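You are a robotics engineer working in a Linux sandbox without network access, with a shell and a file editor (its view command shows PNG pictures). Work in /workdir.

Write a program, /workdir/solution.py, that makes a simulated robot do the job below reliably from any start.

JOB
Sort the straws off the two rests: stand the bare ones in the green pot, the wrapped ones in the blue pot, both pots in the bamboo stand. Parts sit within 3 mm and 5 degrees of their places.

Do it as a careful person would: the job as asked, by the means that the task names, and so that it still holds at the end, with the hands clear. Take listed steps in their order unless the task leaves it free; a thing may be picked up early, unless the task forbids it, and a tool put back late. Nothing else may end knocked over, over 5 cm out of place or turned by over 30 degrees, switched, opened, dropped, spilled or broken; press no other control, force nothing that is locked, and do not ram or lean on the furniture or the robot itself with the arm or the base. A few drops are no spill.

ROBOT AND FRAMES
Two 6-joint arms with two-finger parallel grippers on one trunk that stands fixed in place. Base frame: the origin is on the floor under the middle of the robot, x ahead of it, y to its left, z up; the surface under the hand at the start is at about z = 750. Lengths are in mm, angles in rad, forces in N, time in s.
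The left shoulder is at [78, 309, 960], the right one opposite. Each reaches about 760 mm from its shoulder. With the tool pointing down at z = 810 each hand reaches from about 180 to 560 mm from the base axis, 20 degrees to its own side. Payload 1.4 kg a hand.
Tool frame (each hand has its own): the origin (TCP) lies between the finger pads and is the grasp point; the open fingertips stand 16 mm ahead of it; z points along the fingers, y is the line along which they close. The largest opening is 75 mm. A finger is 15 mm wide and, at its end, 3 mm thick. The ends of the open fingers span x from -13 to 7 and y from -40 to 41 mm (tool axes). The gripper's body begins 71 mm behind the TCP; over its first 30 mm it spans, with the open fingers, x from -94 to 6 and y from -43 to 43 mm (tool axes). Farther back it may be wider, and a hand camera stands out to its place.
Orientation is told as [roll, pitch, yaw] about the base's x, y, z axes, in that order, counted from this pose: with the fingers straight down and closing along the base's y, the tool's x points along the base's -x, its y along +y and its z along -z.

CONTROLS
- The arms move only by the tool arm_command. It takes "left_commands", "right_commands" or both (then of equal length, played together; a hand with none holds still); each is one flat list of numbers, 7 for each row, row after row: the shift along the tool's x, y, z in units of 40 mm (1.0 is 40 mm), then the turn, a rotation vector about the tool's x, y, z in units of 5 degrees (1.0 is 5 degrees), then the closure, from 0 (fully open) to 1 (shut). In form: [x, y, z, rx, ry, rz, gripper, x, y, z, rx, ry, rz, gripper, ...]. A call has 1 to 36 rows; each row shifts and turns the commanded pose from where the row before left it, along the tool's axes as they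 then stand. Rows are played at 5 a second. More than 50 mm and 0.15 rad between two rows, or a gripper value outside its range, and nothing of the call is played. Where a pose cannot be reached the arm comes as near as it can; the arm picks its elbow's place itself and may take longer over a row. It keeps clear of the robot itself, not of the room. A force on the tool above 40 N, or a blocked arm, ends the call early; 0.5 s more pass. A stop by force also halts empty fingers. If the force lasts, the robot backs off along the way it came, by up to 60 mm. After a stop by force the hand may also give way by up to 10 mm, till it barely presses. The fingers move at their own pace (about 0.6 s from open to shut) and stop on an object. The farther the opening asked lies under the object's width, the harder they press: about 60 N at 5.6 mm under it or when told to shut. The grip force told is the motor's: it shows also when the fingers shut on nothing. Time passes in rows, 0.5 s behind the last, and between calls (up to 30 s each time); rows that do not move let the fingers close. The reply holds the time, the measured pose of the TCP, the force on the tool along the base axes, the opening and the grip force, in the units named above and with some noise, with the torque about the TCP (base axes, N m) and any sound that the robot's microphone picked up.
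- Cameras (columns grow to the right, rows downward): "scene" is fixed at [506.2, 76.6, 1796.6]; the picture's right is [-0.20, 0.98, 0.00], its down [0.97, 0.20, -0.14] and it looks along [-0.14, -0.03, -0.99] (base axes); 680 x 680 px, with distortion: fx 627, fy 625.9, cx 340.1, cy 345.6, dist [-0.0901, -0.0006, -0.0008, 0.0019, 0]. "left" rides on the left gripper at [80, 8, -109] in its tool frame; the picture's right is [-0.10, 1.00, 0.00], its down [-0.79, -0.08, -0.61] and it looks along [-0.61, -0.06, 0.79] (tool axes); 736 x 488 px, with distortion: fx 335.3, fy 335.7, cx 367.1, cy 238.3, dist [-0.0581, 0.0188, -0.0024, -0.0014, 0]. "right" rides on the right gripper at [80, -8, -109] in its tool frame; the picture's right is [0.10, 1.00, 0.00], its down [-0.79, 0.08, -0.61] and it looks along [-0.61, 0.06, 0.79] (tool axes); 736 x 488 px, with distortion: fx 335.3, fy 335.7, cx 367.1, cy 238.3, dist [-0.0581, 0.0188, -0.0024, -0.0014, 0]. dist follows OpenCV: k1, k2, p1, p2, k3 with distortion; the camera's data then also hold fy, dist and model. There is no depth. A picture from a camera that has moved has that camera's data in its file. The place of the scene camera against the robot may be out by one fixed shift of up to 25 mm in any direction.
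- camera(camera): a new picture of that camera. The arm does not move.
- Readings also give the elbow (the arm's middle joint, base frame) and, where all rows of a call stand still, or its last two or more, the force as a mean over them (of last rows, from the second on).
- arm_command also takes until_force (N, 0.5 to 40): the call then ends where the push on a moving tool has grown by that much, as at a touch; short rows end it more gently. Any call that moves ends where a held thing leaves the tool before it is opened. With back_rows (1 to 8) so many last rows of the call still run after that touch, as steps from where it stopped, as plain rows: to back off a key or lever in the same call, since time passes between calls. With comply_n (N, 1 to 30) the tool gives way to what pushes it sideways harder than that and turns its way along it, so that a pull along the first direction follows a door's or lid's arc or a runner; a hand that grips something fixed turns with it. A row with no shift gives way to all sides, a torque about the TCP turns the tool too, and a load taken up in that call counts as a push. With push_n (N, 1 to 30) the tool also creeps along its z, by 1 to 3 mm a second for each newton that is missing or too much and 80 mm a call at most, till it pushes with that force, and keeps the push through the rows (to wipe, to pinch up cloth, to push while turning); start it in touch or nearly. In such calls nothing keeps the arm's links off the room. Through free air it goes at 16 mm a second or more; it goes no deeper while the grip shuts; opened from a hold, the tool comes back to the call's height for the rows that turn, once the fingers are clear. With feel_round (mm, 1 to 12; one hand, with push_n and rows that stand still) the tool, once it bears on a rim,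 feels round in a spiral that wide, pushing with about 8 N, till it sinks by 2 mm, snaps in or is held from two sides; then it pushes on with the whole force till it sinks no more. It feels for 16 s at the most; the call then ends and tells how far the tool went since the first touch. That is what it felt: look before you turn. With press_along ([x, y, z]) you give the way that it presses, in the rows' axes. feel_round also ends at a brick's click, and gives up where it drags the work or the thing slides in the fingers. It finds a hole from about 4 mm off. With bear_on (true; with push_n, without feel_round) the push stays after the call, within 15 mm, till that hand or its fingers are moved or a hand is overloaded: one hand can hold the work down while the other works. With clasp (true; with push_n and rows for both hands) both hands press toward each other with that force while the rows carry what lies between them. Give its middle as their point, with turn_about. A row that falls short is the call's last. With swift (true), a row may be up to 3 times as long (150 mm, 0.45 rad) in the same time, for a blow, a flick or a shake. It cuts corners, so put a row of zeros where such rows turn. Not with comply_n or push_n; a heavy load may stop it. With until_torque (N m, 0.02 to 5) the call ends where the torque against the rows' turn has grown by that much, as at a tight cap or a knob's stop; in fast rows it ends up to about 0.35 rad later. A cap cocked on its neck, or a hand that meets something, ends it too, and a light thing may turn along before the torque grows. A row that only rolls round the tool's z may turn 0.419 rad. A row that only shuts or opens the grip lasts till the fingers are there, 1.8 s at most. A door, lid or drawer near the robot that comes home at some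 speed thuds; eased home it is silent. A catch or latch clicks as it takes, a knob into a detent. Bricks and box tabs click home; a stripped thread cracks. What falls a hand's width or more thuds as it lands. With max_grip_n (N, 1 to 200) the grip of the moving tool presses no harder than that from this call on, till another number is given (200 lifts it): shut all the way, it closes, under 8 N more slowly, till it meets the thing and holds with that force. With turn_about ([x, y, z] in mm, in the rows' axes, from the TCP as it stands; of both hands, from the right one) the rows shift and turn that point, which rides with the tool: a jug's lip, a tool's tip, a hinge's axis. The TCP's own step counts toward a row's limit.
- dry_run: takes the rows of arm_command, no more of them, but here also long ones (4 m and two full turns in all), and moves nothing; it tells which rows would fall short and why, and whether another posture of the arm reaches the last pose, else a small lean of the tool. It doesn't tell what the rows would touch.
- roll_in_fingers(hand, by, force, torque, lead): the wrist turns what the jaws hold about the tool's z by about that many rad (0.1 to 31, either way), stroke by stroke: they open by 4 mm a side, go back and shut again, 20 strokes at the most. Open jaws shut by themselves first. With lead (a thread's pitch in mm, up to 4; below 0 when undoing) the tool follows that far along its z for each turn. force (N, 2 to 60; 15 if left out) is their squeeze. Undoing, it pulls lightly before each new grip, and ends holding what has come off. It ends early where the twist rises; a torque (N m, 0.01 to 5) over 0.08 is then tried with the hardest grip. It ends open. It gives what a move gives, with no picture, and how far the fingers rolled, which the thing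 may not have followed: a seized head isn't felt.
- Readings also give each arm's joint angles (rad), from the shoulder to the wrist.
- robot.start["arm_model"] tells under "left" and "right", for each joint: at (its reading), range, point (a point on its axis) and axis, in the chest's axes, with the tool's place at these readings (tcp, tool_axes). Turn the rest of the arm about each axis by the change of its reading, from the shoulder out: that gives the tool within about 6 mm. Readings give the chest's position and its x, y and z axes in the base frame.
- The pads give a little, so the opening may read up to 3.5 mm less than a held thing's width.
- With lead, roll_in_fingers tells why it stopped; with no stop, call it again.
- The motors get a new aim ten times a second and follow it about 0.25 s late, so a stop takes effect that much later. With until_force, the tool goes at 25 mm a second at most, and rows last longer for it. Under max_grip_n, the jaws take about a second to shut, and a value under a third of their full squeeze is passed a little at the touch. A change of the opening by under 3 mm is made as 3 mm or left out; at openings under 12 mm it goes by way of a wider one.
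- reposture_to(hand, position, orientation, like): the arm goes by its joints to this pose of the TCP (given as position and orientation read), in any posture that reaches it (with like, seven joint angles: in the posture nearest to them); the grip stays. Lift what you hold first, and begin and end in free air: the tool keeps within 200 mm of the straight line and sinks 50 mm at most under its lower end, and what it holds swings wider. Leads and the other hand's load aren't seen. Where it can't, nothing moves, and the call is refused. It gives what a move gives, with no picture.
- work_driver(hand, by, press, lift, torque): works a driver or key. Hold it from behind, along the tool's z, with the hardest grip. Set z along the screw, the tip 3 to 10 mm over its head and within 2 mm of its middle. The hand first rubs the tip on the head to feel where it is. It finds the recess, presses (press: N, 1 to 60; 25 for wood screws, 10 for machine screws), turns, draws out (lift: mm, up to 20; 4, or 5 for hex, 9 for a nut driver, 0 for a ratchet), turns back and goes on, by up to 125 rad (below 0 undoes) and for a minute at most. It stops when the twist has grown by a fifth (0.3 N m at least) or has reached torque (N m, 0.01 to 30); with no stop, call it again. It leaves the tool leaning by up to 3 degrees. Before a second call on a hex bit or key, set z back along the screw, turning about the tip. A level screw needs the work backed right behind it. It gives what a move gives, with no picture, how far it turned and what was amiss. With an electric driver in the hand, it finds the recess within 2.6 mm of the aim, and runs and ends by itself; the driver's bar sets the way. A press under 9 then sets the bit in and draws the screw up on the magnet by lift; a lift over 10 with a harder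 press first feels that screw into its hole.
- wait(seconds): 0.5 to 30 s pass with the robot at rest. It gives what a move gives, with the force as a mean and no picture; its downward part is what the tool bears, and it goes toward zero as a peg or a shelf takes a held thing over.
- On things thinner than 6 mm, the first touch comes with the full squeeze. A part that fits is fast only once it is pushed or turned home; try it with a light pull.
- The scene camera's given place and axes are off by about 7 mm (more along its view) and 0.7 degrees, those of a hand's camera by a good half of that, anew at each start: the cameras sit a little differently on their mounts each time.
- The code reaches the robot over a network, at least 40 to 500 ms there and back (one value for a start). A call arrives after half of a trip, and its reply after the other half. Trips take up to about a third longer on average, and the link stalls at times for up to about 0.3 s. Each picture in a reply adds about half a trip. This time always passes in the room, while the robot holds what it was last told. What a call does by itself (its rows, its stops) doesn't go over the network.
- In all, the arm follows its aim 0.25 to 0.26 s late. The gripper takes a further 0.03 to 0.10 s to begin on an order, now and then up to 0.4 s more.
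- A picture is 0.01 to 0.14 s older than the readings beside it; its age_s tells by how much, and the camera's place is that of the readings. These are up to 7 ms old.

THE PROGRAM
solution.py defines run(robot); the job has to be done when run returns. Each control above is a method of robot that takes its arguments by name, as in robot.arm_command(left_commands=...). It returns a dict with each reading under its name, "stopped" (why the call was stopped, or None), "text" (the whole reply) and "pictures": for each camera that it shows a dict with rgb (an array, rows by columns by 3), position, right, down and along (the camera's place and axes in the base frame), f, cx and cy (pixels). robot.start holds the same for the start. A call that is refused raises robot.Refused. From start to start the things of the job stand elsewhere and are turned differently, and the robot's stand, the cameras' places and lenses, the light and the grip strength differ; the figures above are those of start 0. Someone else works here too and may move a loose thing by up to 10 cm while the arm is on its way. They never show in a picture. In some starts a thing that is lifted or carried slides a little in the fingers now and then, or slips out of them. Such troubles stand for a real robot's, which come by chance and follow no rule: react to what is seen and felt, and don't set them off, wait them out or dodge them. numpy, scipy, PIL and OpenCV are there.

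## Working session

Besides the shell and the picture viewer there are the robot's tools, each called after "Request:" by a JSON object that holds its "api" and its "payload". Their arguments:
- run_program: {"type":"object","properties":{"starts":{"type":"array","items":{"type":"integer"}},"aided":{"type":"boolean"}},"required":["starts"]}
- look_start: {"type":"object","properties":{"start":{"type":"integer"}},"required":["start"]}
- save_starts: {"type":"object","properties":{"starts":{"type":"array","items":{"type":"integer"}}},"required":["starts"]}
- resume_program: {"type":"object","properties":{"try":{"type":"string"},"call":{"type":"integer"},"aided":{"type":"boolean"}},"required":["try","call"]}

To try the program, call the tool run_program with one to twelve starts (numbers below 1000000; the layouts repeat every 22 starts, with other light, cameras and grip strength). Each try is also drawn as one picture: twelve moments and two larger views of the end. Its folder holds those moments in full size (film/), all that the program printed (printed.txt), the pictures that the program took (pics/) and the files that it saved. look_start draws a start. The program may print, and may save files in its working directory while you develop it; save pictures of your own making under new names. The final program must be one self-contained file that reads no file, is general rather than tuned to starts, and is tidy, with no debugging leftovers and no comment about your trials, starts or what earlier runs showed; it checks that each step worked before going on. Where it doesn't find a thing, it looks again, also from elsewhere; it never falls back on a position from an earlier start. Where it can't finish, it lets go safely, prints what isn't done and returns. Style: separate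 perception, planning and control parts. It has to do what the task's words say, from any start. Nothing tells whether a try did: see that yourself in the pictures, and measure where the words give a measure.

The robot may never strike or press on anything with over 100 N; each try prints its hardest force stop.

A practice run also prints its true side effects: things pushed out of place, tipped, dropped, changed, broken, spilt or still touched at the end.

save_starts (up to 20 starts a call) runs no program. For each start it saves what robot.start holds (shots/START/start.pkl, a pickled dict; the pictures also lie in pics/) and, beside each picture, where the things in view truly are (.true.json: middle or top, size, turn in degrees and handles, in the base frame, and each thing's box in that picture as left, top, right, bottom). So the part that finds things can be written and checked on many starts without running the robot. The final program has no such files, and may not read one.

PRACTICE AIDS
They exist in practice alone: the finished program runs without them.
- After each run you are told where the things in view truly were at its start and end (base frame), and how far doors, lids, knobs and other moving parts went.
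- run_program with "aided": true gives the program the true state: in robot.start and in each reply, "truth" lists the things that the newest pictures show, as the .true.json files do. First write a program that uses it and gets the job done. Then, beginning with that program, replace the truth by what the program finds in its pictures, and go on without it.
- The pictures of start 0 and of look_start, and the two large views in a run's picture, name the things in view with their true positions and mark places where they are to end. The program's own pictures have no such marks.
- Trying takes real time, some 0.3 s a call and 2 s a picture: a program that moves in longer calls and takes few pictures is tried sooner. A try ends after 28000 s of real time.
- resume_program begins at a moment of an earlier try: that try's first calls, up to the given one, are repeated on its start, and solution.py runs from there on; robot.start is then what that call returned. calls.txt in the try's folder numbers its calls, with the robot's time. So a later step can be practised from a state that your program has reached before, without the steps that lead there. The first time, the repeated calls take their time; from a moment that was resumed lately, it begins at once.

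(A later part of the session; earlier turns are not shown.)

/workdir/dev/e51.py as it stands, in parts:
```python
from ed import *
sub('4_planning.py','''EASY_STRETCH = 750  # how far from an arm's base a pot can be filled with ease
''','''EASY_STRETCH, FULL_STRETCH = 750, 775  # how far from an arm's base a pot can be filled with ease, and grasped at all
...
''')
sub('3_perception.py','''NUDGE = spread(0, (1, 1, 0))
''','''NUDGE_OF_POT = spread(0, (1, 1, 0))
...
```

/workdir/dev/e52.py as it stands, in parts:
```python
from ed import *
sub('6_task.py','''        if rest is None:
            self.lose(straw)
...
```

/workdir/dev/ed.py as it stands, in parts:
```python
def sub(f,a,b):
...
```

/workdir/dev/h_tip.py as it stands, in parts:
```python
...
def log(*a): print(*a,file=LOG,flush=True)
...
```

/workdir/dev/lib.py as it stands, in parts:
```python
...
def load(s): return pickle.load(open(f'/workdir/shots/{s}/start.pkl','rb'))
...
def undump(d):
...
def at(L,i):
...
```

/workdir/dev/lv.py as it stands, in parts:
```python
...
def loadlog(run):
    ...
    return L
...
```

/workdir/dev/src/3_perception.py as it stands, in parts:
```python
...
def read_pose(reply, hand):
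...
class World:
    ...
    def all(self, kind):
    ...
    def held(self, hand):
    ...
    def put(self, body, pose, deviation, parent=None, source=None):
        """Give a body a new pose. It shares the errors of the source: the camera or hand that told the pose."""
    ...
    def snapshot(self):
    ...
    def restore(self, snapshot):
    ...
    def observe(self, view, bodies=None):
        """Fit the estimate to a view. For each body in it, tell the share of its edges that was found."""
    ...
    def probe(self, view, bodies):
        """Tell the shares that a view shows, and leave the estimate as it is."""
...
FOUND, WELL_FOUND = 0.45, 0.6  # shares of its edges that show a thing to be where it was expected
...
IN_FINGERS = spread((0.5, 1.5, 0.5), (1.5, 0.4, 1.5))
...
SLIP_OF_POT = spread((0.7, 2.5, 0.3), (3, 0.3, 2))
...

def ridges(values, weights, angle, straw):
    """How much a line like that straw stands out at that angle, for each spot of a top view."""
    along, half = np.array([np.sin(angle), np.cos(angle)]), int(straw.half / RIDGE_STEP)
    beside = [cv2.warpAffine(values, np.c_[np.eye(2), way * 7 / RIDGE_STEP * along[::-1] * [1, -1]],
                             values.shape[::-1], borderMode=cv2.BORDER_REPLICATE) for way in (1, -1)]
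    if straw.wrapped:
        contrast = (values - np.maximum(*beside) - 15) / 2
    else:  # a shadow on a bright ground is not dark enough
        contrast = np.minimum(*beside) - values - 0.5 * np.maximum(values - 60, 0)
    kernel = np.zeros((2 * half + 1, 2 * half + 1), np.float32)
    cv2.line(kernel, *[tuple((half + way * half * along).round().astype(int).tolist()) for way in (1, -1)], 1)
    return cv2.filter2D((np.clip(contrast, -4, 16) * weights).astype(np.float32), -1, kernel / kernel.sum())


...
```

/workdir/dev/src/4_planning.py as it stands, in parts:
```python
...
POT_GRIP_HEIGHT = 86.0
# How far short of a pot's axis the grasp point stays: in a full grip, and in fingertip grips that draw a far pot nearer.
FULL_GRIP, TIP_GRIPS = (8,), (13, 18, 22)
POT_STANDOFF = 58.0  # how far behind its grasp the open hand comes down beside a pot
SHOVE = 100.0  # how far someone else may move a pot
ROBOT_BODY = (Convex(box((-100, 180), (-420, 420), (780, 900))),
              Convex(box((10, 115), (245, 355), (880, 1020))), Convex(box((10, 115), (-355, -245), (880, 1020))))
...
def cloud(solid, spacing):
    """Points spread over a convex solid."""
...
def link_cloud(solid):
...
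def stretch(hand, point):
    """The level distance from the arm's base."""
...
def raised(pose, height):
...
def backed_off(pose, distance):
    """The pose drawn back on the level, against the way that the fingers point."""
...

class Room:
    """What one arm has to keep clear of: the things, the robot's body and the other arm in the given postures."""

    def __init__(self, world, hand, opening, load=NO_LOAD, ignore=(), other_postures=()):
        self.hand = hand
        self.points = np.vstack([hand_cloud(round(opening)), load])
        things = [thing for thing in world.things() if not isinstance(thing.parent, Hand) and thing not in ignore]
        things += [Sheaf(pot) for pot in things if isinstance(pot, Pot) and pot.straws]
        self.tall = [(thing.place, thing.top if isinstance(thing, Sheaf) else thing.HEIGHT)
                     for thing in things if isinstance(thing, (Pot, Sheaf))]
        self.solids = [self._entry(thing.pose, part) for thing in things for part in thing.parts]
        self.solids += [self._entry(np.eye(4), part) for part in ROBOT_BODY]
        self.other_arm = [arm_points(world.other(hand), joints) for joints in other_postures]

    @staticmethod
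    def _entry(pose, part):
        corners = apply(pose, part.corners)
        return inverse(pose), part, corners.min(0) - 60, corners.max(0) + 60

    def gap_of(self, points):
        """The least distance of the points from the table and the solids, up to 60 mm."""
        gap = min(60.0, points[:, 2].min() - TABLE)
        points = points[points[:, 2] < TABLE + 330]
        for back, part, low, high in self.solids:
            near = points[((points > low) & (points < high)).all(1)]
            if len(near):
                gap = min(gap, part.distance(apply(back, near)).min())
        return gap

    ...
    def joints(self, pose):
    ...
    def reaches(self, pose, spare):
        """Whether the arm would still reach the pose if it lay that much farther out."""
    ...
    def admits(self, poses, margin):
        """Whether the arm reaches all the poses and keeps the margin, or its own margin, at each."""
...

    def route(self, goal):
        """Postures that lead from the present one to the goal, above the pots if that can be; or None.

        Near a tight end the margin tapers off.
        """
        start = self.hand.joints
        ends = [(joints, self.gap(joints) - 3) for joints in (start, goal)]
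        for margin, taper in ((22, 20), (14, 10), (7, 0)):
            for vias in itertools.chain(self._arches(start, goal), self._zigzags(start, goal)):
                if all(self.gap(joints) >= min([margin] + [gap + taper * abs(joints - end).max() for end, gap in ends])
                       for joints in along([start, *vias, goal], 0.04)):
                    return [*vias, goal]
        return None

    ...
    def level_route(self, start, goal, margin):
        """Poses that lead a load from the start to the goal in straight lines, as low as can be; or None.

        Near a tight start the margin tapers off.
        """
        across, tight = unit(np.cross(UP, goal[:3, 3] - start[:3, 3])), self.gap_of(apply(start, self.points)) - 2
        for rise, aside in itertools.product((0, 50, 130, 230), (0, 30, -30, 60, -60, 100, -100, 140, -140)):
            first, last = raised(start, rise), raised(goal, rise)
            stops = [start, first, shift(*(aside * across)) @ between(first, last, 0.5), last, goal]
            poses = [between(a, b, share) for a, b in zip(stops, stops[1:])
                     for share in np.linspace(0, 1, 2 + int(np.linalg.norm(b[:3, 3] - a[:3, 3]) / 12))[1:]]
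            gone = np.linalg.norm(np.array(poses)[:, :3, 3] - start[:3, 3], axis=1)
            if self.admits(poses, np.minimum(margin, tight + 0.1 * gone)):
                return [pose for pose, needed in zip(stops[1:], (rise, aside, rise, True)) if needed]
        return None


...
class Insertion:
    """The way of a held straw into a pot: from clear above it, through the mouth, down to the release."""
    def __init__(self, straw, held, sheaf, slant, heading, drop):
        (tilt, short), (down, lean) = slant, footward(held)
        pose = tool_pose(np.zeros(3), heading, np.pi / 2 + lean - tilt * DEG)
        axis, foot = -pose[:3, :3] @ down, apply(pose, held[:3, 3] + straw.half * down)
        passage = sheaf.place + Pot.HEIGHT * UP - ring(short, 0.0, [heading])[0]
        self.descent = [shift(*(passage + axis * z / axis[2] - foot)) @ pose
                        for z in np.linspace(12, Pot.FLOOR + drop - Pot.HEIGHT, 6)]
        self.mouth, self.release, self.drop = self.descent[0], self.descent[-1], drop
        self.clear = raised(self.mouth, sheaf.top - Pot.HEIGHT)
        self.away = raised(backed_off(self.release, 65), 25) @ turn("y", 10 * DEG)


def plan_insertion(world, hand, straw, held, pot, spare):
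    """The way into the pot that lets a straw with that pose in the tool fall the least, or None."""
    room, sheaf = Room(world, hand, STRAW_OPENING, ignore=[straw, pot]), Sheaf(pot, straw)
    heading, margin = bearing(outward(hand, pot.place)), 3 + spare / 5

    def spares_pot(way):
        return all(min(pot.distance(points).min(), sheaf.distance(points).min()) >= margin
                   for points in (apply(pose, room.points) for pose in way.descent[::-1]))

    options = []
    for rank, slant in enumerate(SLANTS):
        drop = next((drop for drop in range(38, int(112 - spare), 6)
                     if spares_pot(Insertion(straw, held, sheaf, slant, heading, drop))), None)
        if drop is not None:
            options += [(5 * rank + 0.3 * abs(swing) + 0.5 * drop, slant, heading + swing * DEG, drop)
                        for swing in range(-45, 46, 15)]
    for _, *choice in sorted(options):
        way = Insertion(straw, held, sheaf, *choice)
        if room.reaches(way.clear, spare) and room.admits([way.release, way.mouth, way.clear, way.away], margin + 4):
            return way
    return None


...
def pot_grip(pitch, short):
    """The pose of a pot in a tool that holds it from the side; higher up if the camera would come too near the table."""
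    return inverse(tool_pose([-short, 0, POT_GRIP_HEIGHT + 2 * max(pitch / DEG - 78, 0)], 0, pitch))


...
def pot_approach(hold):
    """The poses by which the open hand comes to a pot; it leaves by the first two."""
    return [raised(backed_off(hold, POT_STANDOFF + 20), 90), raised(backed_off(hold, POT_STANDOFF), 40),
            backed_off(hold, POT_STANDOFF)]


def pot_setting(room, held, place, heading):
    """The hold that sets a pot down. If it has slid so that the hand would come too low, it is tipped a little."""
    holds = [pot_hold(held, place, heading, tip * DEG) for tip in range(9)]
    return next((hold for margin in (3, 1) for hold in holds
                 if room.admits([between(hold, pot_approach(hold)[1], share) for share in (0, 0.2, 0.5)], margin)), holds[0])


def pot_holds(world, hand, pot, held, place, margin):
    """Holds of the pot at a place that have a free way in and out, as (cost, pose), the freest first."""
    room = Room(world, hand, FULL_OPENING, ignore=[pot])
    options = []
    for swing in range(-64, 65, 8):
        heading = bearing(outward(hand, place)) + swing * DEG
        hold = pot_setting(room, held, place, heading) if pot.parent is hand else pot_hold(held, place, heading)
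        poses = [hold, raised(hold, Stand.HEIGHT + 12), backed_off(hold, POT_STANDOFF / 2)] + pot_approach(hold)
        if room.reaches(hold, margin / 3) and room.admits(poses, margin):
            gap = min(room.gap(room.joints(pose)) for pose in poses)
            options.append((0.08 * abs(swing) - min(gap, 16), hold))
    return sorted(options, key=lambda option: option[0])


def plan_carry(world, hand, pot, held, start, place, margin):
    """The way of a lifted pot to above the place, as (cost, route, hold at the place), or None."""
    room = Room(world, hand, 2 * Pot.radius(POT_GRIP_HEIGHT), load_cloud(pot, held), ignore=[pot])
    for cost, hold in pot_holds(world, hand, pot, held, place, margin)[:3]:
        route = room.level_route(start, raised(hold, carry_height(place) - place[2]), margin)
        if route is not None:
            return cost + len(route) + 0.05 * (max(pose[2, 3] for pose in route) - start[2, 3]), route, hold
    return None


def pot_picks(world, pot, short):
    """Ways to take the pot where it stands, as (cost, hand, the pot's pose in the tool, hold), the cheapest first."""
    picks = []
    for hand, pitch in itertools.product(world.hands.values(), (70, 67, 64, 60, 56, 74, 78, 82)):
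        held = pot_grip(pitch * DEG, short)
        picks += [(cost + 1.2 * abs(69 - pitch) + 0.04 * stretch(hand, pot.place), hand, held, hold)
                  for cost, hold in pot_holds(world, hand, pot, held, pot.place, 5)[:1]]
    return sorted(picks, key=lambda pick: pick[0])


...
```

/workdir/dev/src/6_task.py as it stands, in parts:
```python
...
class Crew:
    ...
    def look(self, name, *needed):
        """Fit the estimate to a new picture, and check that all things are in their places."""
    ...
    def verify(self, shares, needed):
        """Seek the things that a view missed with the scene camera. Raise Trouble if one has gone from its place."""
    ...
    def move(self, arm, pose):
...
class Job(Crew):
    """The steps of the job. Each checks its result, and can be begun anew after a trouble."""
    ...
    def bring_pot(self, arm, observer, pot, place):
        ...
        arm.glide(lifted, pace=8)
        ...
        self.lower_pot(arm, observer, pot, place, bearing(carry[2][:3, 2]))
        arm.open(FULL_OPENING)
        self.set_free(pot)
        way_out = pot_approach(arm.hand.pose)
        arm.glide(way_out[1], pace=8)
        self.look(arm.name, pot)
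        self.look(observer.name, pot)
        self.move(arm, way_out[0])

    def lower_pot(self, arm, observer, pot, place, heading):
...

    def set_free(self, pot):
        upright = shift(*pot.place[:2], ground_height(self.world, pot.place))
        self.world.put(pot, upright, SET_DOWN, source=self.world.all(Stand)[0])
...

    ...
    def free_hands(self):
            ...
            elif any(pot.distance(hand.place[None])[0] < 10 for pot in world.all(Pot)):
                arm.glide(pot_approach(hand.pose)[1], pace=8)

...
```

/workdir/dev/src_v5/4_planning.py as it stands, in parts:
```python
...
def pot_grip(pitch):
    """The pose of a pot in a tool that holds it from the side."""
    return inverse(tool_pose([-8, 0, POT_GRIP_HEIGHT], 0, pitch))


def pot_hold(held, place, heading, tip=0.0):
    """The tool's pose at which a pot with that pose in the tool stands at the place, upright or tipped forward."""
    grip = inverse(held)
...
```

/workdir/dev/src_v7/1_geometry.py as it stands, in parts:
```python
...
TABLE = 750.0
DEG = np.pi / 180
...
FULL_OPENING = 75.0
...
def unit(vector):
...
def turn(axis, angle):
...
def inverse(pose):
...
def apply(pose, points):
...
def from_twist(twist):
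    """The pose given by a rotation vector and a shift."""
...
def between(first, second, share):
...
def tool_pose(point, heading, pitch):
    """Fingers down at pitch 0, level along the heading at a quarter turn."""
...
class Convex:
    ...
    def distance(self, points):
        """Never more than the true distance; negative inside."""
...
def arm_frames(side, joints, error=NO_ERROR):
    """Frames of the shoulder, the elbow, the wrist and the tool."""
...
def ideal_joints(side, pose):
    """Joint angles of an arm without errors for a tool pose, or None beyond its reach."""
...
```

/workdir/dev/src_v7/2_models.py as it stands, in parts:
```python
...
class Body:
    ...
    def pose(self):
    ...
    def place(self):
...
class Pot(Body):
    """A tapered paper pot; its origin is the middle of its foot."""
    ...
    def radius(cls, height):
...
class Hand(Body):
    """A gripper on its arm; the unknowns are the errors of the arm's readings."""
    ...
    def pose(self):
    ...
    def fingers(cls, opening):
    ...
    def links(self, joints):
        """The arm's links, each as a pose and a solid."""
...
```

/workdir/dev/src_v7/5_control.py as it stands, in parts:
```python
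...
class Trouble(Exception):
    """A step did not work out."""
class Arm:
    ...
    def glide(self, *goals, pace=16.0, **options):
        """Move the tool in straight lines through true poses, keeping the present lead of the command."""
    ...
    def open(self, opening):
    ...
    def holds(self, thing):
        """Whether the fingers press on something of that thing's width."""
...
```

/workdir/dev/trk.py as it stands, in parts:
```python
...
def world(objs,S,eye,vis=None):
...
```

```bash
cd /workdir/dev; cat > t46.py <<'E'
from lib import *
import os
poly=np.array([(5.4,14.7),(-5.4,14.8),(-19.4,-0.7),(-49.2,-32.6),(-70,-54),(5.9,-54)])
pts=np.vstack([np.linspace(a,b,40) for a,b in zip(poly,np.roll(poly,-1,0))])
F=np.c_[pts[:,0],np.zeros(len(pts)),pts[:,1]]
def gap(T):
    p=apply(T,F);z=p[:,2];r=np.where(z>145.5,41.2,Pot.radius(z));d=np.hypot(np.hypot(p[:,0],p[:,1]),37.5)-r
    return np.where(z>148.4,np.hypot(np.maximum(d,0),z-148.4),d).min()
for run in sorted(glob.glob('/workdir/runs/01[89]*')):
    run=os.path.basename(run);L=loadlog(run);last=None
    for i,d in enumerate(L):
        if 'world' not in d: continue
        w=undump(d['world']);held=[p for p in w.all(Pot) if p.parent is not None]
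        if held: last=(i,held[0].name,held[0].state.copy(),held[0].parent.name,held[0].place.copy(),held[0].parent.opening)
        elif last:
            k,name,st,hn,pl,op=last;last=None;T=inverse(st)
            w1=undump(L[i+1]['world']) if 'world' in L[i+1] else w
            w2=next(undump(x['world']) for x in L[i+2:] if 'world' in x)
            p2=[p for p in w2.all(Pot) if p.name==name][0]
            # the two hypotheses in the first picture after the withdrawal
            w,v=at(L,i);pot=[p for p in w.all(Pot) if p.name==name][0]
            a=w.probe(v,[pot]).get(pot,-1)
            w.put(pot,w.hands[hn].pose@st,SLIP_OF_POT,w.hands[hn]);b=w.probe(v,[pot]).get(pot,-1)
            print(run,i,name[0],hn[0],'pitch %.0f short %.1f h %.0f op %.1f gap %.1f'%(np.arccos(-T[2,2])/DEG,-unit(T[:2,2])@T[:2,3],T[2,3],op,gap(T)),'moved',(p2.place-pl)[:2].round(1),'table' if pl[2]<754 else '','stand %.2f held %.2f'%(a,b),flush=True)
E
timeout 570 python t46.py
```

```text
018_start116 65 b r pitch 64 short 7.1 h 86 op 64.2 gap -0.8 moved [-0.3  1.3] table stand 0.97 held 0.55
018_start116 97 g r pitch 63 short 7.6 h 86 op 65.1 gap -0.9 moved [-0.7  0.8] table stand 0.97 held 0.32
018_start116 416 g r pitch 64 short 9.1 h 87 op 64.2 gap -0.3 moved [-3.4 -0.3]  stand 1.00 held 0.44
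018_start116 459 b l pitch 66 short 9.1 h 84 op 64.8 gap 0.7 moved [ 0.4 -0.4]  stand 0.97 held 0.33
018_start120 65 b l pitch 63 short 8.5 h 85 op 65.1 gap -0.5 moved [-5.   3.7] table stand 0.97 held 0.28
018_start120 462 g r pitch 64 short 11.9 h 88 op 64.9 gap 0.8 moved [-0.1  0. ]  stand 1.00 held 0.53
018_start120 500 b l pitch 70 short 7.6 h 89 op 65.1 gap 0.4 moved [-1.7  1.3]  stand 1.00 held 0.27
018_start121 64 g r pitch 63 short 7.8 h 86 op 64.9 gap -0.7 moved [1.4 0.4] table stand 1.00 held 0.26
018_start121 449 g r pitch 67 short 7.6 h 85 op 61.5 gap 0.5 moved [-0.9  0.3]  stand 1.00 held 0.27
018_start121 495 b l pitch 66 short 8.3 h 88 op 65.1 gap 0.4 moved [0.4 1.2]  stand 1.00 held 0.71
018_start123 61 g r pitch 64 short 6.4 h 89 op 65.0 gap -1.3 moved [-0.1 -0.2] table stand 1.00 held 0.38
018_start123 399 g r pitch 67 short 8.4 h 86 op 65.0 gap 0.5 moved [0.3 0.4]  stand 1.00 held 0.33
018_start123 440 b l pitch 68 short 13.9 h 84 op 61.0 gap 1.8 moved [0.8 0.5]  stand 1.00 held 0.25
018_start128 61 g r pitch 78 short 6.8 h 88 op 65.0 gap 0.8 moved [ 0.3 -3.1] table stand 1.00 held 0.41
018_start128 334 b r pitch 63 short 6.6 h 87 op 65.0 gap -1.4 moved [-1.1  0.1]  stand 1.00 held 0.58
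018_start128 379 g r pitch 69 short 9.0 h 88 op 64.8 gap 0.7 moved [-1.1 -1. ]  stand 0.97 held 0.38
018_start130 59 g r pitch 70 short 7.0 h 87 op 65.3 gap 0.4 moved [-5.6 -2.5] table stand 1.00 held 0.38
018_start130 331 g r pitch 70 short 8.2 h 88 op 64.3 gap 0.6 moved [ 0.2 -1.7]  stand 1.00 held 0.59
018_start130 367 b l pitch 66 short 7.8 h 88 op 61.1 gap 0.2 moved [-1.3  2. ]  stand 0.97 held 0.29
018_start138 62 b r pitch 66 short 8.1 h 87 op 65.0 gap 0.4 moved [-0.8 -0.8] table stand 1.00 held 0.41
018_start138 94 g r pitch 63 short 8.4 h 87 op 63.9 gap -0.5 moved [-0.2 -1.1] table stand 1.00 held 0.30
018_start138 286 g r pitch 63 short 8.0 h 88 op 64.3 gap -1.0 moved [-0.4  0.3]  stand 0.97 held 0.35
018_start143 58 g r pitch 63 short 6.3 h 86 op 65.0 gap -1.4 moved [-0.3  0.9] table stand 1.00 held 0.27
018_start143 442 g r pitch 67 short 11.6 h 87 op 65.0 gap 1.0 moved [0.3 0.2]  stand 0.97 held 0.35
018_start143 484 b l pitch 67 short 9.1 h 85 op 64.8 gap 0.8 moved [-0.2  0.9]  stand 1.00 held 0.13
018_start145 62 g r pitch 63 short 7.7 h 87 op 65.0 gap -0.9 moved [-0.1  0.2] table stand 1.00 held 0.30
018_start145 386 g r pitch 67 short 7.9 h 88 op 65.0 gap 0.3 moved [ 0.9 -0.3]  stand 1.00 held 0.29
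018_start145 430 b l pitch 67 short 9.6 h 86 op 65.0 gap 0.8 moved [-0.3  0. ]  stand 0.97 held 0.15
018_start150 60 b r pitch 63 short 8.2 h 87 op 64.2 gap -0.6 moved [-0.8 -0.1] table stand 1.00 held 0.30
018_start150 88 g r pitch 64 short 7.2 h 87 op 65.0 gap -0.8 moved [-0.8 -0.3] table stand 1.00 held 0.44
018_start150 378 g r pitch 67 short 9.6 h 86 op 65.0 gap 0.7 moved [-1.7  0.4]  stand 1.00 held 0.50
018_start150 420 b l pitch 67 short 7.3 h 87 op 65.0 gap 0.3 moved [-0.1  0.5]  stand 1.00 held 0.48
018_start152 62 g r pitch 66 short 11.7 h 85 op 60.8 gap 1.1 moved [-1.4  0.4] table stand 1.00 held 0.26
018_start152 359 g r pitch 67 short 8.9 h 87 op 64.8 gap 0.6 moved [-1.5  1.1]  stand 1.00 held 0.34
018_start152 403 b l pitch 67 short 7.4 h 87 op 65.2 gap 0.3 moved [-1.5  0.6]  stand 0.94 held 0.48
018_start160 65 b r pitch 64 short 7.8 h 87 op 64.2 gap -0.7 moved [ 0.4 -0.6] table stand 1.00 held 0.30
018_start160 97 g r pitch 63 short 6.9 h 85 op 65.2 gap -1.2 moved [-0.3 -1. ] table stand 0.97 held 0.33
018_start160 434 g r pitch 63 short 7.3 h 87 op 65.2 gap -1.2 moved [-1.6 -1.1]  stand 1.00 held 0.32
018_start160 478 b l pitch 66 short 9.0 h 87 op 64.0 gap 0.5 moved [-0.7 -0.3]  stand 1.00 held 0.28
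019_start138 66 g r pitch 63 short 7.3 h 87 op 64.1 gap -1.1 moved [-6.5  0.5] table stand 1.00 held 0.61
019_start138 98 b r pitch 63 short 7.5 h 88 op 65.2 gap -1.0 moved [-0.2 -0.1] table stand 1.00 held 0.48
019_start138 417 g l pitch 67 short 9.2 h 86 op 65.2 gap 0.7 moved [ 0.4 -0.5]  stand 0.97 held 0.40
019_start138 460 b l pitch 67 short 9.3 h 89 op 63.2 gap 0.5 moved [-1.6 -0.5]  stand 1.00 held 0.12
019_start161 368 g r pitch 70 short 7.3 h 88 op 65.1 gap 0.4 moved [-0.5 -2. ]  stand 1.00 held 0.40
019_start161 407 b l pitch 71 short 8.6 h 86 op 59.7 gap 0.9 moved [0.  1.2]  stand 1.00 held 0.30
019_start162 319 g r pitch 69 short 8.8 h 87 op 65.2 gap 0.8 moved [-0.3  0.3]  stand 1.00 held 0.55
019_start162 361 b l pitch 67 short 9.8 h 86 op 64.8 gap 0.8 moved [0.4 0.8]  stand 1.00 held 0.36
019_start164 67 b l pitch 62 short 7.6 h 88 op 62.9 gap -1.3 moved [-0.4 -1.2] table stand 0.41 held 0.79
019_start165 63 g r pitch 63 short 8.0 h 89 op 64.2 gap -0.9 moved [-0.5  1.5] table stand 1.00 held 0.33
019_start165 425 g r pitch 66 short 9.2 h 86 op 65.0 gap 0.6 moved [-1.   0.5]  stand 1.00 held 0.38
019_start165 468 b l pitch 67 short 8.9 h 87 op 64.5 gap 0.6 moved [-1.1  0.7]  stand 1.00 held 0.28
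019_start167 59 g r pitch 67 short 7.1 h 86 op 65.0 gap 0.3 moved [-0.4  1.3] table stand 0.97 held 0.30
019_start167 383 g r pitch 68 short 10.5 h 86 op 61.0 gap 1.0 moved [-1.3  1.6]  stand 1.00 held 0.59
019_start167 423 b l pitch 67 short 8.4 h 85 op 62.7 gap 0.6 moved [-0.8 -0. ]  stand 1.00 held 0.32
019_start171 389 g r pitch 67 short 10.2 h 86 op 65.0 gap 0.9 moved [-1.2  0.4]  stand 1.00 held 0.25
019_start171 428 b l pitch 67 short 9.2 h 87 op 65.0 gap 0.6 moved [-1.3 -0.1]  stand 0.97 held 0.36
019_start172 61 g r pitch 82 short 6.8 h 94 op 63.1 gap 0.5 moved [ 0.  -0.7] table stand 1.00 held 0.00
019_start174 62 g r pitch 69 short 8.9 h 86 op 64.1 gap 0.8 moved [-0.4  2. ] table stand 1.00 held 0.31
019_start174 344 g r pitch 66 short 9.6 h 87 op 65.2 gap 0.6 moved [-2.1  0.8]  stand 1.00 held 0.61
019_start174 384 b l pitch 67 short 7.7 h 87 op 65.0 gap 0.3 moved [-0.5  0.8]  stand 0.94 held 0.32
019_start177 359 g r pitch 70 short 8.7 h 86 op 65.0 gap 0.8 moved [-0.2 -2.3]  stand 1.00 held 0.50
019_start177 404 b l pitch 67 short 15.5 h 87 op 62.2 gap 1.8 moved [0.9 0. ]  stand 0.94 held 0.33
019_start181 338 g r pitch 68 short 8.5 h 87 op 65.0 gap 0.5 moved [-2.5 -0.5]  stand 1.00 held 0.27
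019_start181 390 b l pitch 67 short 13.0 h 85 op 61.6 gap 1.4 moved [0.1 1. ]  stand 1.00 held 0.21
019_start182 61 b r pitch 64 short 8.2 h 87 op 65.2 gap -0.3 moved [-3.  -1.5] table stand 0.97 held 0.36
019_start182 91 g r pitch 63 short 7.7 h 87 op 65.2 gap -1.0 moved [-0.1 -0.5] table stand 1.00 held 0.29
019_start182 416 g r pitch 63 short 9.4 h 88 op 65.2 gap -0.4 moved [ 1.  -1.3]  stand 1.00 held 0.30
019_start182 460 b l pitch 67 short 9.0 h 85 op 65.2 gap 0.7 moved [0.3 0.6]  stand 1.00 held 0.38
```

```bash
cd /workdir/dev; cat > e53.py <<'E'
from ed import *
P='4_planning.py';T='6_task.py'
sub(P,'FULL_GRIP, TIP_GRIPS = (8,), (13, 18, 22)','FULL_GRIP, TIP_GRIPS = (9,), (13, 18, 22)')
sub(P,'''class Room:
''','''def sweep(*stops):
    """Poses close together on the straight ways through the stops."""
    return [stops[0]] + [between(first, second, share) for first, second in zip(stops, stops[1:])
                         for share in np.linspace(0, 1, 2 + int(np.linalg.norm((second - first)[:3, 3]) / 12))[1:]]


class Room:
''')
sub(P,'''    def route(self, goal):
''','''    def clearance(self, poses):
        """The least gap at the poses; without bound below if one is out of reach."""
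        return min(-np.inf if joints is None else self.gap(joints) for joints in map(self.joints, poses))

    def route(self, goal):
''')
sub(P,'''            poses = [between(a, b, share) for a, b in zip(stops, stops[1:])
                     for share in np.linspace(0, 1, 2 + int(np.linalg.norm(b[:3, 3] - a[:3, 3]) / 12))[1:]]
''','''            poses = sweep(*stops)[1:]
''')
sub(P,'''        self.away = raised(backed_off(self.release, 65), 25) @ turn("y", 10 * DEG)
''','''        self.away = between(self.release, self.mouth, 0.7)
''')
sub(P,'''    """The way into the pot that lets a straw with that pose in the tool fall the least, or None."""''',
'''    """The way into the pot for a straw with that pose in the tool, with a short fall and much room; or None."""''')
sub(P,'''    for _, *choice in sorted(options):
        way = Insertion(straw, held, sheaf, *choice)
        if room.reaches(way.clear, spare) and room.admits([way.release, way.mouth, way.clear, way.away], margin + 4):
            return way
    return None
''','''    best, least = None, np.inf
    for cost, *choice in sorted(options):
        if cost >= least:
            break
        way = Insertion(straw, held, sheaf, *choice)
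        if room.reaches(way.clear, spare) and room.admits([way.release, way.mouth, way.clear], margin + 4):
            gap = room.clearance(sweep(way.release, way.mouth, way.clear))
            if gap >= margin + 4 and cost + max(25 - gap, 0) < least:
                best, least = way, cost + max(25 - gap, 0)
    return best
''')
sub(P,'''    """The pose of a pot in a tool that holds it from the side; higher up if the camera would come too near the table."""
    return inverse(''','''    """The pose of a pot in a tool that holds it from the side.

    Steep fingers stay farther back, as the rim is wider than they open; flat ones go higher, to keep the camera up.
    """
    short = max(short, FULL_GRIP[0] + 0.7 * (69 - pitch / DEG))
    return inverse(''')
sub(P,'''    """The poses by which the open hand comes to a pot; it leaves by the first two."""
    return [raised(backed_off(hold, POT_STANDOFF + 20), 90), raised(backed_off(hold, POT_STANDOFF), 40),
            backed_off(hold, POT_STANDOFF)]
''','''    """The poses by which the open hand comes to a pot."""
    return [raised(backed_off(hold, POT_STANDOFF + 20), 90), raised(backed_off(hold, POT_STANDOFF), 40),
            backed_off(hold, POT_STANDOFF)]


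def pot_exit(hold):
    """The poses by which the open hand leaves a pot: level at first, as the pot widens upward."""
    return [backed_off(hold, 18), raised(backed_off(hold, POT_STANDOFF), 40)]
''')
sub(P,'''    return next((hold for margin in (3, 1) for hold in holds
                 if room.admits([between(hold, pot_approach(hold)[1], share) for share in (0, 0.2, 0.5)], margin)), holds[0])
''','''    return next((hold for margin in (3, 1) for hold in holds if room.admits(sweep(hold, *pot_exit(hold))[:5], margin)), holds[0])
''')
sub(P,'''            gap = min(room.gap(room.joints(pose)) for pose in poses)
            options.append((0.08 * abs(swing) - min(gap, 16), hold))
    return sorted(options, key=lambda option: option[0])
''','''            options.append((0.08 * abs(swing) - min(room.clearance(poses), 16), hold))
    for cost, hold in sorted(options, key=lambda option: option[0]):
        if room.admits(sweep(*pot_approach(hold), hold, *pot_exit(hold)), margin):
            yield cost, hold
''')
sub(P,'''in pot_holds(world, hand, pot, held, place, margin)[:3]:''','''in itertools.islice(pot_holds(world, hand, pot, held, place, margin), 3):''')
sub(P,'''in pot_holds(world, hand, pot, held, pot.place, 5)[:1]]''','''in itertools.islice(pot_holds(world, hand, pot, held, pot.place, 5), 1)]''')
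sub('3_perception.py','''def ridges(values''','''def came_along(world, view, pot, held):
    """Whether a hand's view shows a pot that it has let go still between its fingers, rather than in its place."""
    hand, before = view.camera.parent, world.snapshot()
    standing = world.probe(view, [pot]).get(pot, 0)
    world.put(pot, hand.pose @ held, IN_FINGERS + SLIP_OF_POT, hand)
    hanging = world.observe(view, [pot]).get(pot, 0)
    world.restore(before)
    return hanging > max(standing, WELL_FOUND)


def ridges(values''')
sub(T,'''        arm.open(FULL_OPENING)
        self.set_free(pot)
        way_out = pot_approach(arm.hand.pose)
        arm.glide(way_out[1], pace=8)
        self.look(arm.name, pot)
        self.look(observer.name, pot)
        self.move(arm, way_out[0])
''','''        hold = arm.hand.pose
        self.release_pot(arm, pot)
        self.look(observer.name, pot)
        self.move(arm, pot_approach(hold)[0])
''')
sub(T,'''    def set_free(self, pot):
''','''    def release_pot(self, arm, pot):
        """Open and draw back. A pot that jams in the open fingers is set back, and stripped off by sinking the hand."""
        hold, held = arm.hand.pose, pot.state
        arm.open(FULL_OPENING)
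        self.set_free(pot)
        for _ in range(3):
            way_out = pot_exit(hold)
            arm.glide(*way_out, pace=8)
            view = self.view(arm.name)
            if not came_along(self.world, view, pot, held):
                return self.verify(self.world.observe(view), [pot])
            room = Room(self.world, arm.hand, FULL_OPENING, ignore=[pot])
            sink = np.clip(room.clearance([hold, way_out[0]]) - 5, 0, 10)
            arm.glide(raised(hold, 30), hold, raised(hold, -sink), pace=8)
            hold, held = raised(hold, -sink), inverse(arm.hand.pose) @ pot.pose
        raise Trouble(f"the {pot.name} sticks in the {arm.name} hand")

    def set_free(self, pot):
''')
sub(T,'arm.glide(pot_approach(hand.pose)[1], pace=8)','arm.glide(*pot_exit(hand.pose), pace=8)')
E
python e53.py; python t45.py | head -0; python - <<'E'
exec(open('/workdir/dev/t45.py').read().split('for pitch in')[0])
for pitch in (56,60,64,67,70,74,78,82):
    hold=inverse(pot_grip(pitch*DEG,9));print(pitch,round(-hold[0,3],1),np.array([gap(p) for p in sweep(hold,*pot_exit(hold))]).round(1))
L=loadlog('019_start164');w0=undump(L[64]['world']);held=[p for p in w0.all(Pot) if p.parent][0].state
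w,v=at(L,67);print(came_along(w,v,[p for p in w.all(Pot) if p.name[0]=='b'][0],held))
E
(timeout 560 python mc.py n 0 11 > o1.txt &  timeout 560 python mc.py n 11 22 > o2.txt; wait); cat o1.txt o2.txt | cut -c1-220
```

```text
56 18.1 [ 0.3  4.5  8.1 11.9 16.5 21.7 27.4 33.4]
60 15.3 [ 0.9  3.6  6.6 10.  14.3 19.3 24.8 30.7]
64 12.5 [ 1.1  2.9  5.4  8.3 12.3 17.1 22.4 28.2]
67 10.4 [ 0.9  2.5  4.6  7.1 10.9 15.5 20.7 26.4]
70 9.0 [ 0.9  2.3  4.1  6.4  9.9 14.4 19.5 25.1]
74 9.0 [ 1.1  2.3  4.   6.3  9.9 14.3 19.5 25.1]
78 9.0 [ 1.2  2.3  3.9  6.3  9.9 14.3 19.5 25.1]
82 9.0 [ 0.7  1.6  3.2  5.6  9.2 13.7 18.9 24.5]
True
0 0 ok  l0/38 l0/38 l0/38 l0/38 r5/38 r5/38 r5/38 r5/44 r5/44 r10/50 l0/38 l0/38 Gr@67 Bl@70 15s
1 1 ok  l0/38 l0/38 l0/38 l5/38 r5/38 r10/38 r15/44 r5/44 r10/50 r20/62 l0/38 R l0/44 Gr@67 Bl@67 17s
2 2 ok  l0/38 l0/38 l0/38 l0/38 r5/38 r5/38 r10/38 r5/44 r10/44 r15/56 l0/38 l0/38 Gr@67 Bl@67 13s
3 3 ok  r0/38 r0/38 r0/38 l5/38 l10/38 l10/38 l15/44 l5/44 l15/56 r0/38 r0/38 r5/44 Gr@67 Bl@67 13s
4 4 ok  l0/38 l0/38 l0/38 l5/38 r0/38 r0/38 r5/38 r0/38 r0/38 r5/38 l0/38 l5/38 Gr@70 Bl@67 13s
5 5 ok  r15/44 r15/44 r15/44 l25/56 l25/56 l25/56 l25/56 r15/50 r15/50 r15/50 R l15/62 R l15/62 Gr@67 Bl@67 20s
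6 6 ok  B[663 -72]r@64 G[ 603 -180]r@70 l10/44 l10/44 l15/50 l20/56 r10/38 R r5/44 R r5/44 r10/44 r15/62 l10/50 l15/62 R r0/44 Gr@70 Bl@67 31s
7 7 ok  l0/38 l0/38 l0/38 r5/38 r5/38 r5/38 R l0/44 l0/38 r5/44 r10/44 r10/44 R l0/44 Gr@67 Bl@67 24s
8 8 ok  r10/38 r10/38 r10/38 l10/44 l10/44 l10/44 l15/44 l10/44 l10/50 r10/50 r10/50 r15/56 Gr@70 Bl@70 13s
9 9 ok  r5/38 r5/38 r10/38 l5/38 l5/38 l5/38 l5/38 l5/44 l5/44 r5/44 r5/50 r15/50 Gr@70 Bl@67 13s
10 10 ok  l20/56 l25/56 l25/56 R l15/56 R r15/68 R r15/68 R r15/68 l20/62 l25/62 R r20/56 R r20/56 R r20/56 Gr@64 Bl@67 41s
11 11 ok  G[675 -72]r@64 l15/50 l15/50 l20/56 l20/56 R r20/62 R r20/62 R r20/62 l15/62 R l10/50 R r20/62 R r20/62 R r20/62 Gr@67 Bl@67 43s
12 12 ok  l0/38 l0/38 l0/38 l0/38 r5/38 r5/38 r5/38 r5/38 r5/38 r10/44 l0/38 l0/38 Gr@67 Bl@70 14s
13 13 ok  G[ 627 -120]r@64 l20/56 l20/56 l20/56 l20/56 R r15/56 R r15/56 R r15/56 l20/62 l20/62 R r15/62 R r15/62 R r15/62 Gr@67 Bl@67 44s
14 14 ok  r5/38 r5/38 r10/38 l5/38 l5/38 l5/38 l10/44 l5/38 l10/44 r5/44 r5/44 r10/44 Gr@67 Bl@64 14s
15 15 ok  r5/38 r5/38 r5/38 l10/38 l10/38 l10/38 l15/44 l10/44 l10/50 r5/44 r5/44 r5/44 Gr@67 Bl@67 13s
16 16 ok  r5/38 r5/38 r5/38 l5/38 l5/38 l5/38 l10/38 l5/38 l5/44 r5/38 r5/38 R r0/44 Gr@67 Bl@64 16s
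17 17 ok  r5/38 r10/38 r15/44 l20/56 l25/56 l30/50 R l10/50 r5/44 r5/44 r20/62 R l10/56 R l10/56 Gr@67 Bl@67 23s
18 18 ok  B[601 -36]r@64 G[ 565 -168]r@64 r5/38 r10/38 r10/38 l10/38 l15/44 l15/44 l20/56 l10/50 l15/62 r10/44 r10/44 r10/44 Gr@67 Bl@67 26s
19 19 ok  r0/38 r0/38 r0/38 l0/38 l0/38 l0/38 l0/38 l0/38 l0/38 r0/38 r0/38 r0/38 Gr@70 Bl@70 13s
20 20 ok  G[ 553 -216]r@64 r5/38 r10/38 r10/38 l10/44 l15/50 l15/50 l20/56 l10/50 l20/56 r5/44 r10/44 r15/56 Gr@67 Bl@67 14s
21 21 ok  l5/38 l5/38 l5/38 l10/44 r10/38 r15/44 r15/44 r10/50 r10/56 r15/62 l5/44 l5/44 Gr@70 Bl@67 12sException ignored on flushing sys.stdout:
BrokenPipeError: [Errno 32] Broken pipe
```

```bash
cd /workdir/dev; cat > audit.py <<'E'
from lib import *
import os
names=['fing']*4+['body','motors','lens','stalk']
C=[cloud(p,8) for p in (Hand.BODY,Hand.MOTORS,Hand.LENS,Hand.STALK)]
@functools.lru_cache(None)
def fc(o): return np.vstack([cloud(p,6) for p in Hand.fingers(o)])
lim=float(sys.argv[2]) if len(sys.argv)>2 else 7
for run in sorted(glob.glob('/workdir/runs/%s*'%sys.argv[1])):
    run=os.path.basename(run);L=pickle.load(open(f'/workdir/runs/{run}/log.pkl','rb'));w=None;res=[];cmd={}
    for q,d in enumerate(L):
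        if 'world' in d: w=undump(d['world'])
        if d['call']!='arm_command' or w is None or not w.all(Pot): continue
        n='left' if 'left_commands' in d['args'] else 'right';h=w.hands[n];c=np.array(d['args'][n+'_commands']).reshape(-1,7)
        p=q-1
        while n+'_position' not in L[p]: p-=1
        T=read_pose(L[p],n);op=round(L[p][n+'_grip_width']);worst=(99,)
        for r in c:
            T=T@from_twist(np.r_[r[3:6]*5*DEG,r[:3]*40]);jj=ideal_joints(h.side,T)
            if jj is None: continue
            tool=arm_frames(h.side,jj,h.state)[3]
            parts=[('fing',apply(tool,fc(op)))]+[(k,apply(tool,x)) for k,x in zip(names[4:],C)]+[(k,apply(P,link_cloud(s))) for k,(P,s) in zip(('fore','wrist','wmot'),h.links(jj)[1:])]
            for t in w.all((Pot,Stand,Rest)):
                if t.parent is not None: continue
                near=np.linalg.norm(tool[:2,3]-t.place[:2])<(70 if isinstance(t,Pot) else 170)
                if isinstance(t,Pot) and near and op>55 and tool[2,3]<TABLE+260: continue
                for k,pts in parts:
                    if k=='fing' and isinstance(t,Rest) and near: continue
                    pts=pts[np.linalg.norm(pts[:,:2]-t.place[:2],axis=1)<160]
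                    if len(pts):
                        g=t.distance(pts).min()
                        if g<worst[0]: worst=(round(g,1),k,t.name)
            g=min(x[:,2].min() for k,x in parts[1:])-TABLE
            if g<worst[0]: worst=(round(g,1),'hand','table')
        if worst[0]<lim: res.append('%d%s:%.0f %s-%s'%(q,n[0],*worst))
    print(run,'; '.join(res),flush=True)
E
(timeout 570 python audit.py 019 9 > o1.txt & timeout 570 python audit.py 018 9 > o2.txt; wait); cat o1.txt o2.txt | cut -c1-700
```

```text
019_start138 54r:-2 fing-green pot; 399l:3 fing-green pot; 435l:8 lens-stand; 436l:8 lens-stand; 437l:8 lens-stand; 438l:8 lens-stand
019_start161 166l:6 body-blue pot; 167l:4 body-blue pot; 168l:3 body-blue pot; 169l:4 body-blue pot; 170l:3 body-blue pot; 351r:4 fing-green pot; 390l:-2 fing-blue pot
019_start162 302r:3 fing-green pot; 343l:2 fing-blue pot
019_start164 
019_start165 451l:6 fing-blue pot
019_start167 365r:9 fing-green pot
019_start171 413l:3 fing-blue pot
019_start172 41r:8 hand-table; 42r:7 hand-table; 43r:8 hand-table; 46r:4 lens-blue pot; 47r:6 lens-blue pot; 56r:8 hand-table; 59r:9 hand-table; 81r:4 lens-blue pot; 84r:8 lens-blue pot; 85r:-14 lens-blue pot
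019_start174 366l:7 fing-blue pot
019_start177 112l:4 body-blue pot; 113l:6 body-blue pot; 114l:8 body-blue pot; 115l:7 body-blue pot; 116l:7 body-blue pot; 340r:4 fing-green pot; 386l:6 fing-blue pot
019_start181 323r:8 fing-green pot; 371l:7 fing-blue pot
019_start182 49r:-15 fing-blue pot; 78r:-12 fing-green pot; 444l:3 fing-blue pot
018_start116 50r:-15 fing-blue pot; 84r:-13 fing-green pot; 439l:1 fing-blue pot
018_start120 484l:5 fing-blue pot
018_start121 85l:7 lens-blue pot; 89l:3 lens-blue pot; 142l:6 lens-blue pot; 146l:3 lens-blue pot; 474l:4 fing-blue pot
018_start123 
018_start128 47r:8 lens-blue pot; 60r:6 fing-blue pot; 63r:6 fing-blue pot; 82r:4 lens-blue pot; 99r:5 lens-blue pot; 120r:4 lens-blue pot; 319r:2 fing-blue pot
018_start130 316r:-7 fing-green pot; 353l:7 fing-blue pot
018_start138 41r:8 lens-stand; 43r:8 lens-stand; 44r:7 lens-stand; 45r:7 lens-stand; 49r:-15 fing-blue pot; 83r:-12 fing-green pot
018_start143 77l:6 lens-blue pot; 80l:8 lens-blue pot; 81l:5 lens-blue pot; 99l:6 lens-blue pot; 115l:6 lens-blue pot; 118l:8 lens-blue pot; 119l:5 lens-blue pot; 143l:6 lens-blue pot; 468l:5 fing-blue pot
018_start145 370r:6 fing-green pot
018_start150 403l:1 fing-blue pot
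018_start152 385l:6 fing-blue pot
018_start160 51r:-14 fing-blue pot; 82r:-10 fing-green pot; 460l:5 fing-blue pot
```

```bash
cd /workdir/dev; cat > e54.py <<'E'
from ed import *
P='4_planning.py'
sub(P,'''        self.solids = [self._entry(thing.pose, part) for thing in things for part in thing.parts]
        self.solids += [self._entry(np.eye(4), part) for part in ROBOT_BODY]
''','''        self.solids = [self._entry(thing.pose, part, POT_PADDING * isinstance(thing, Pot))
                       for thing in things for part in thing.parts]
        self.solids += [self._entry(np.eye(4), part, 0) for part in ROBOT_BODY]
''')
sub(P,'''    def _entry(pose, part):
        corners = apply(pose, part.corners)
        return inverse(pose), part, corners.min(0) - 60, corners.max(0) + 60
''','''    def _entry(pose, part, padding):
        corners = apply(pose, part.corners)
        return inverse(pose), part, padding, corners.min(0) - 60, corners.max(0) + 60
''')
sub(P,'for back, part, low, high in self.solids:','for back, part, padding, low, high in self.solids:')
sub(P,'gap = min(gap, part.distance(apply(back, near)).min())','gap = min(gap, part.distance(apply(back, near)).min() - padding)')
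sub(P,'''SHOVE = 100.0''','''POT_PADDING = 3.0  # further room left round a pot, which tips over easily
SHOVE = 100.0''')
E
python e54.py
(timeout 560 python mc.py n 0 11 > o1.txt &  timeout 560 python mc.py n 11 22 > o2.txt; wait); cat o1.txt o2.txt | cut -c1-220
```

```text
0 0 ok  l0/38 l0/38 l0/38 l0/38 r5/38 r5/38 r5/38 r5/44 r5/44 r10/50 l0/38 l0/38 Gr@67 Bl@70 13s
1 1 ok  l0/38 l0/38 l0/38 l5/38 r5/38 r10/38 r15/44 r5/44 r10/50 r20/62 l0/38 R l0/44 Gr@67 Bl@67 16s
2 2 ok  l0/38 l0/38 l0/38 l0/38 r5/38 r5/38 r10/38 r5/44 r10/44 r15/56 l0/38 l0/38 Gr@67 Bl@67 13s
3 3 ok  r0/38 r0/38 r0/38 l5/38 l10/38 l10/38 l15/44 l5/44 l15/56 r0/38 r0/38 r5/44 Gr@67 Bl@67 12s
4 4 ok  l0/38 l0/38 l0/38 l5/38 r0/38 r0/38 r5/38 r0/38 r0/38 r5/38 l0/38 l5/38 Gr@70 Bl@67 12s
5 5 ok  r15/44 r15/44 r15/44 l25/56 l25/56 l25/56 l25/56 r15/50 r15/50 r15/50 R l15/62 R l15/62 Gr@67 Bl@67 20s
6 6 ok  B[663 -72]r@64 G[ 603 -180]r@70 l10/44 l10/44 l15/50 l20/56 r10/38 R r5/44 R r5/44 r10/44 r15/62 l10/50 l15/62 R r0/44 Gr@70 Bl@67 29s
7 7 ok  l0/38 l0/38 l0/38 r5/38 r5/38 r5/38 R l0/44 l0/38 r5/44 r10/44 r10/44 R l0/44 Gr@67 Bl@67 22s
8 8 ok  r10/38 r10/38 r10/38 l10/44 l10/44 l10/44 l15/44 l10/44 l10/50 r10/50 r10/50 r15/56 Gr@70 Bl@70 12s
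9 9 ok  r5/38 r5/38 r10/38 l5/38 l5/38 l5/38 l5/38 l5/44 l5/44 r5/44 r5/50 r15/50 Gr@70 Bl@67 13s
10 10 ok  l20/56 l25/56 l25/56 R l15/56 R r15/68 R r15/68 R r15/68 l20/62 l25/62 R r20/56 R r20/56 R r20/56 Gr@64 Bl@67 42s
11 11 ok  G[675 -72]r@64 l15/50 l15/50 l20/56 l20/56 R r20/62 R r20/62 R r20/62 l15/62 R l10/50 R r20/62 R r20/62 R r20/62 Gr@67 Bl@67 40s
12 12 ok  l0/38 l0/38 l0/38 l0/38 r5/38 r5/38 r5/38 r5/38 r5/38 r10/44 l0/38 l0/38 Gr@67 Bl@70 12s
13 13 ok  G[ 627 -120]r@64 l20/56 l20/56 l20/56 l20/56 R r15/56 R r15/56 R r15/56 l20/62 l20/62 R r15/62 R r15/62 R r15/62 Gr@67 Bl@67 43s
14 14 ok  r5/38 r5/38 r10/38 l5/38 l5/38 l5/38 l10/44 l5/38 l10/44 r5/44 r5/44 r10/44 Gr@67 Bl@64 14s
15 15 ok  r5/38 r5/38 r5/38 l10/38 l10/38 l10/38 l15/44 l10/44 l10/50 r5/44 r5/44 r5/44 Gr@67 Bl@67 13s
16 16 ok  r5/38 r5/38 r5/38 l5/38 l5/38 l5/38 l10/38 l5/38 l5/44 r5/38 r5/38 R r0/44 Gr@67 Bl@64 15s
17 17 ok  r5/38 r10/38 r15/44 l20/56 l25/56 l30/50 R l10/50 r5/44 r5/44 r20/62 R l10/56 R l10/56 Gr@67 Bl@67 22s
18 18 ok  B[601 -36]r@64 G[ 565 -168]r@64 r5/38 r10/38 r10/38 l10/38 l15/44 l15/44 l20/56 l10/50 l15/62 r10/44 r10/44 r10/44 Gr@67 Bl@67 26s
19 19 ok  r0/38 r0/38 r0/38 l0/38 l0/38 l0/38 l0/38 l0/38 l0/38 r0/38 r0/38 r0/38 Gr@70 Bl@70 13s
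20 20 ok  G[ 553 -216]r@64 r5/38 r10/38 r10/38 l10/44 l15/50 l15/50 l20/56 l10/50 l20/56 r5/44 r10/44 r15/56 Gr@67 Bl@67 15s
21 21 ok  l5/38 l5/38 l5/38 l10/44 r10/38 r15/44 r15/44 r10/50 r10/56 r15/62 l5/44 l5/44 Gr@70 Bl@67 12s
```

```bash
cd /workdir/dev; cat build.py; cat h_tip.py | head -20; cat harness.py > h_jam.py; cat >> h_jam.py <<'E'

def pot_grip(pitch, short):
    return inverse(tool_pose([-5, 0, POT_GRIP_HEIGHT+2], 0, pitch))
def pot_picks(world, pot, short):
    picks = []
    for hand, pitch in itertools.product(world.hands.values(), (60,62)):
        held = pot_grip(pitch * DEG, short)
        picks += [(cost + 0.04 * stretch(hand, pot.place), hand, held, hold)
                  for cost, hold in itertools.islice(pot_holds(world, hand, pot, held, pot.place, 5), 1)]
    return sorted(picks, key=lambda pick: pick[0])
_ca=came_along
def came_along(*a):
    r=_ca(*a);log('  came along',r);return r
_pe=pot_exit;FIRST=[1]
_rp=Job.release_pot
def rp(s,arm,pot):
    global pot_exit
    n=[0]
    def pe(h):
        n[0]+=1
        return [backed_off(h,1),raised(backed_off(h,POT_STANDOFF),40)] if n[0]==1 else _pe(h)
    pot_exit=pe
    try: _rp(s,arm,pot)
    finally: pot_exit=_pe
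Job.release_pot=rp
def sort(s,*a): raise RuntimeError('end of test')
Job.sort=sort
E
python build.py h_jam.py
```

```text
import glob,sys
s=''.join(open(f).read() for f in sorted(glob.glob('/workdir/dev/src/*.py')))
s=s.rstrip('\n')+'\n'
for x in sys.argv[1:]: s+='\n\n'+open('/workdir/dev/'+x).read()
open('/workdir/solution.py','w').write(s)
import pickle,sys,traceback,time,copy
np.set_printoptions(precision=1,suppress=True,linewidth=170)
LOG=open('dev.txt','w')
def log(*a): print(*a,file=LOG,flush=True)
LIMIT=900
class Tap:
    def __init__(s,robot):
        s.r=robot;s.start=robot.start;s.Refused=robot.Refused;s.log=[];s.truth=None;s.job=None;s.rec('start',{},robot.start)
    def rec(s,name,args,r):
        d={k:v for k,v in r.items() if k!='pictures'};d['pictures']={}
        for c,p in r.get('pictures',{}).items():
            p=dict(p);p['png']=cv2.imencode('.png',p.pop('rgb'))[1];d['pictures'][c]=p
        d['call']=name;d['args']=args;s.log.append(d)
        if s.job and r.get('pictures'): d['world']=dump(s.job.world)
        if 'truth' in r and r['pictures']: s.truth=r['truth']+(s.log[-2].get('truth',[]) if len(s.log)>1 and s.log[-2]['pictures'] else [])
        extra=[l for l in r['text'].split('\n') if not l.startswith(('left_','right_','clock','chest','truth','left joints','right joints','hardest press','stops so far')) and l.strip()]
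        if name=='arm_command' and (extra or r['stopped']): log('   #',len(s.log)-1,r['stopped'],extra)
    def __getattr__(s,name):
        def f(**a):
            if len(s.log)>LIMIT: raise RuntimeError('call limit')
```

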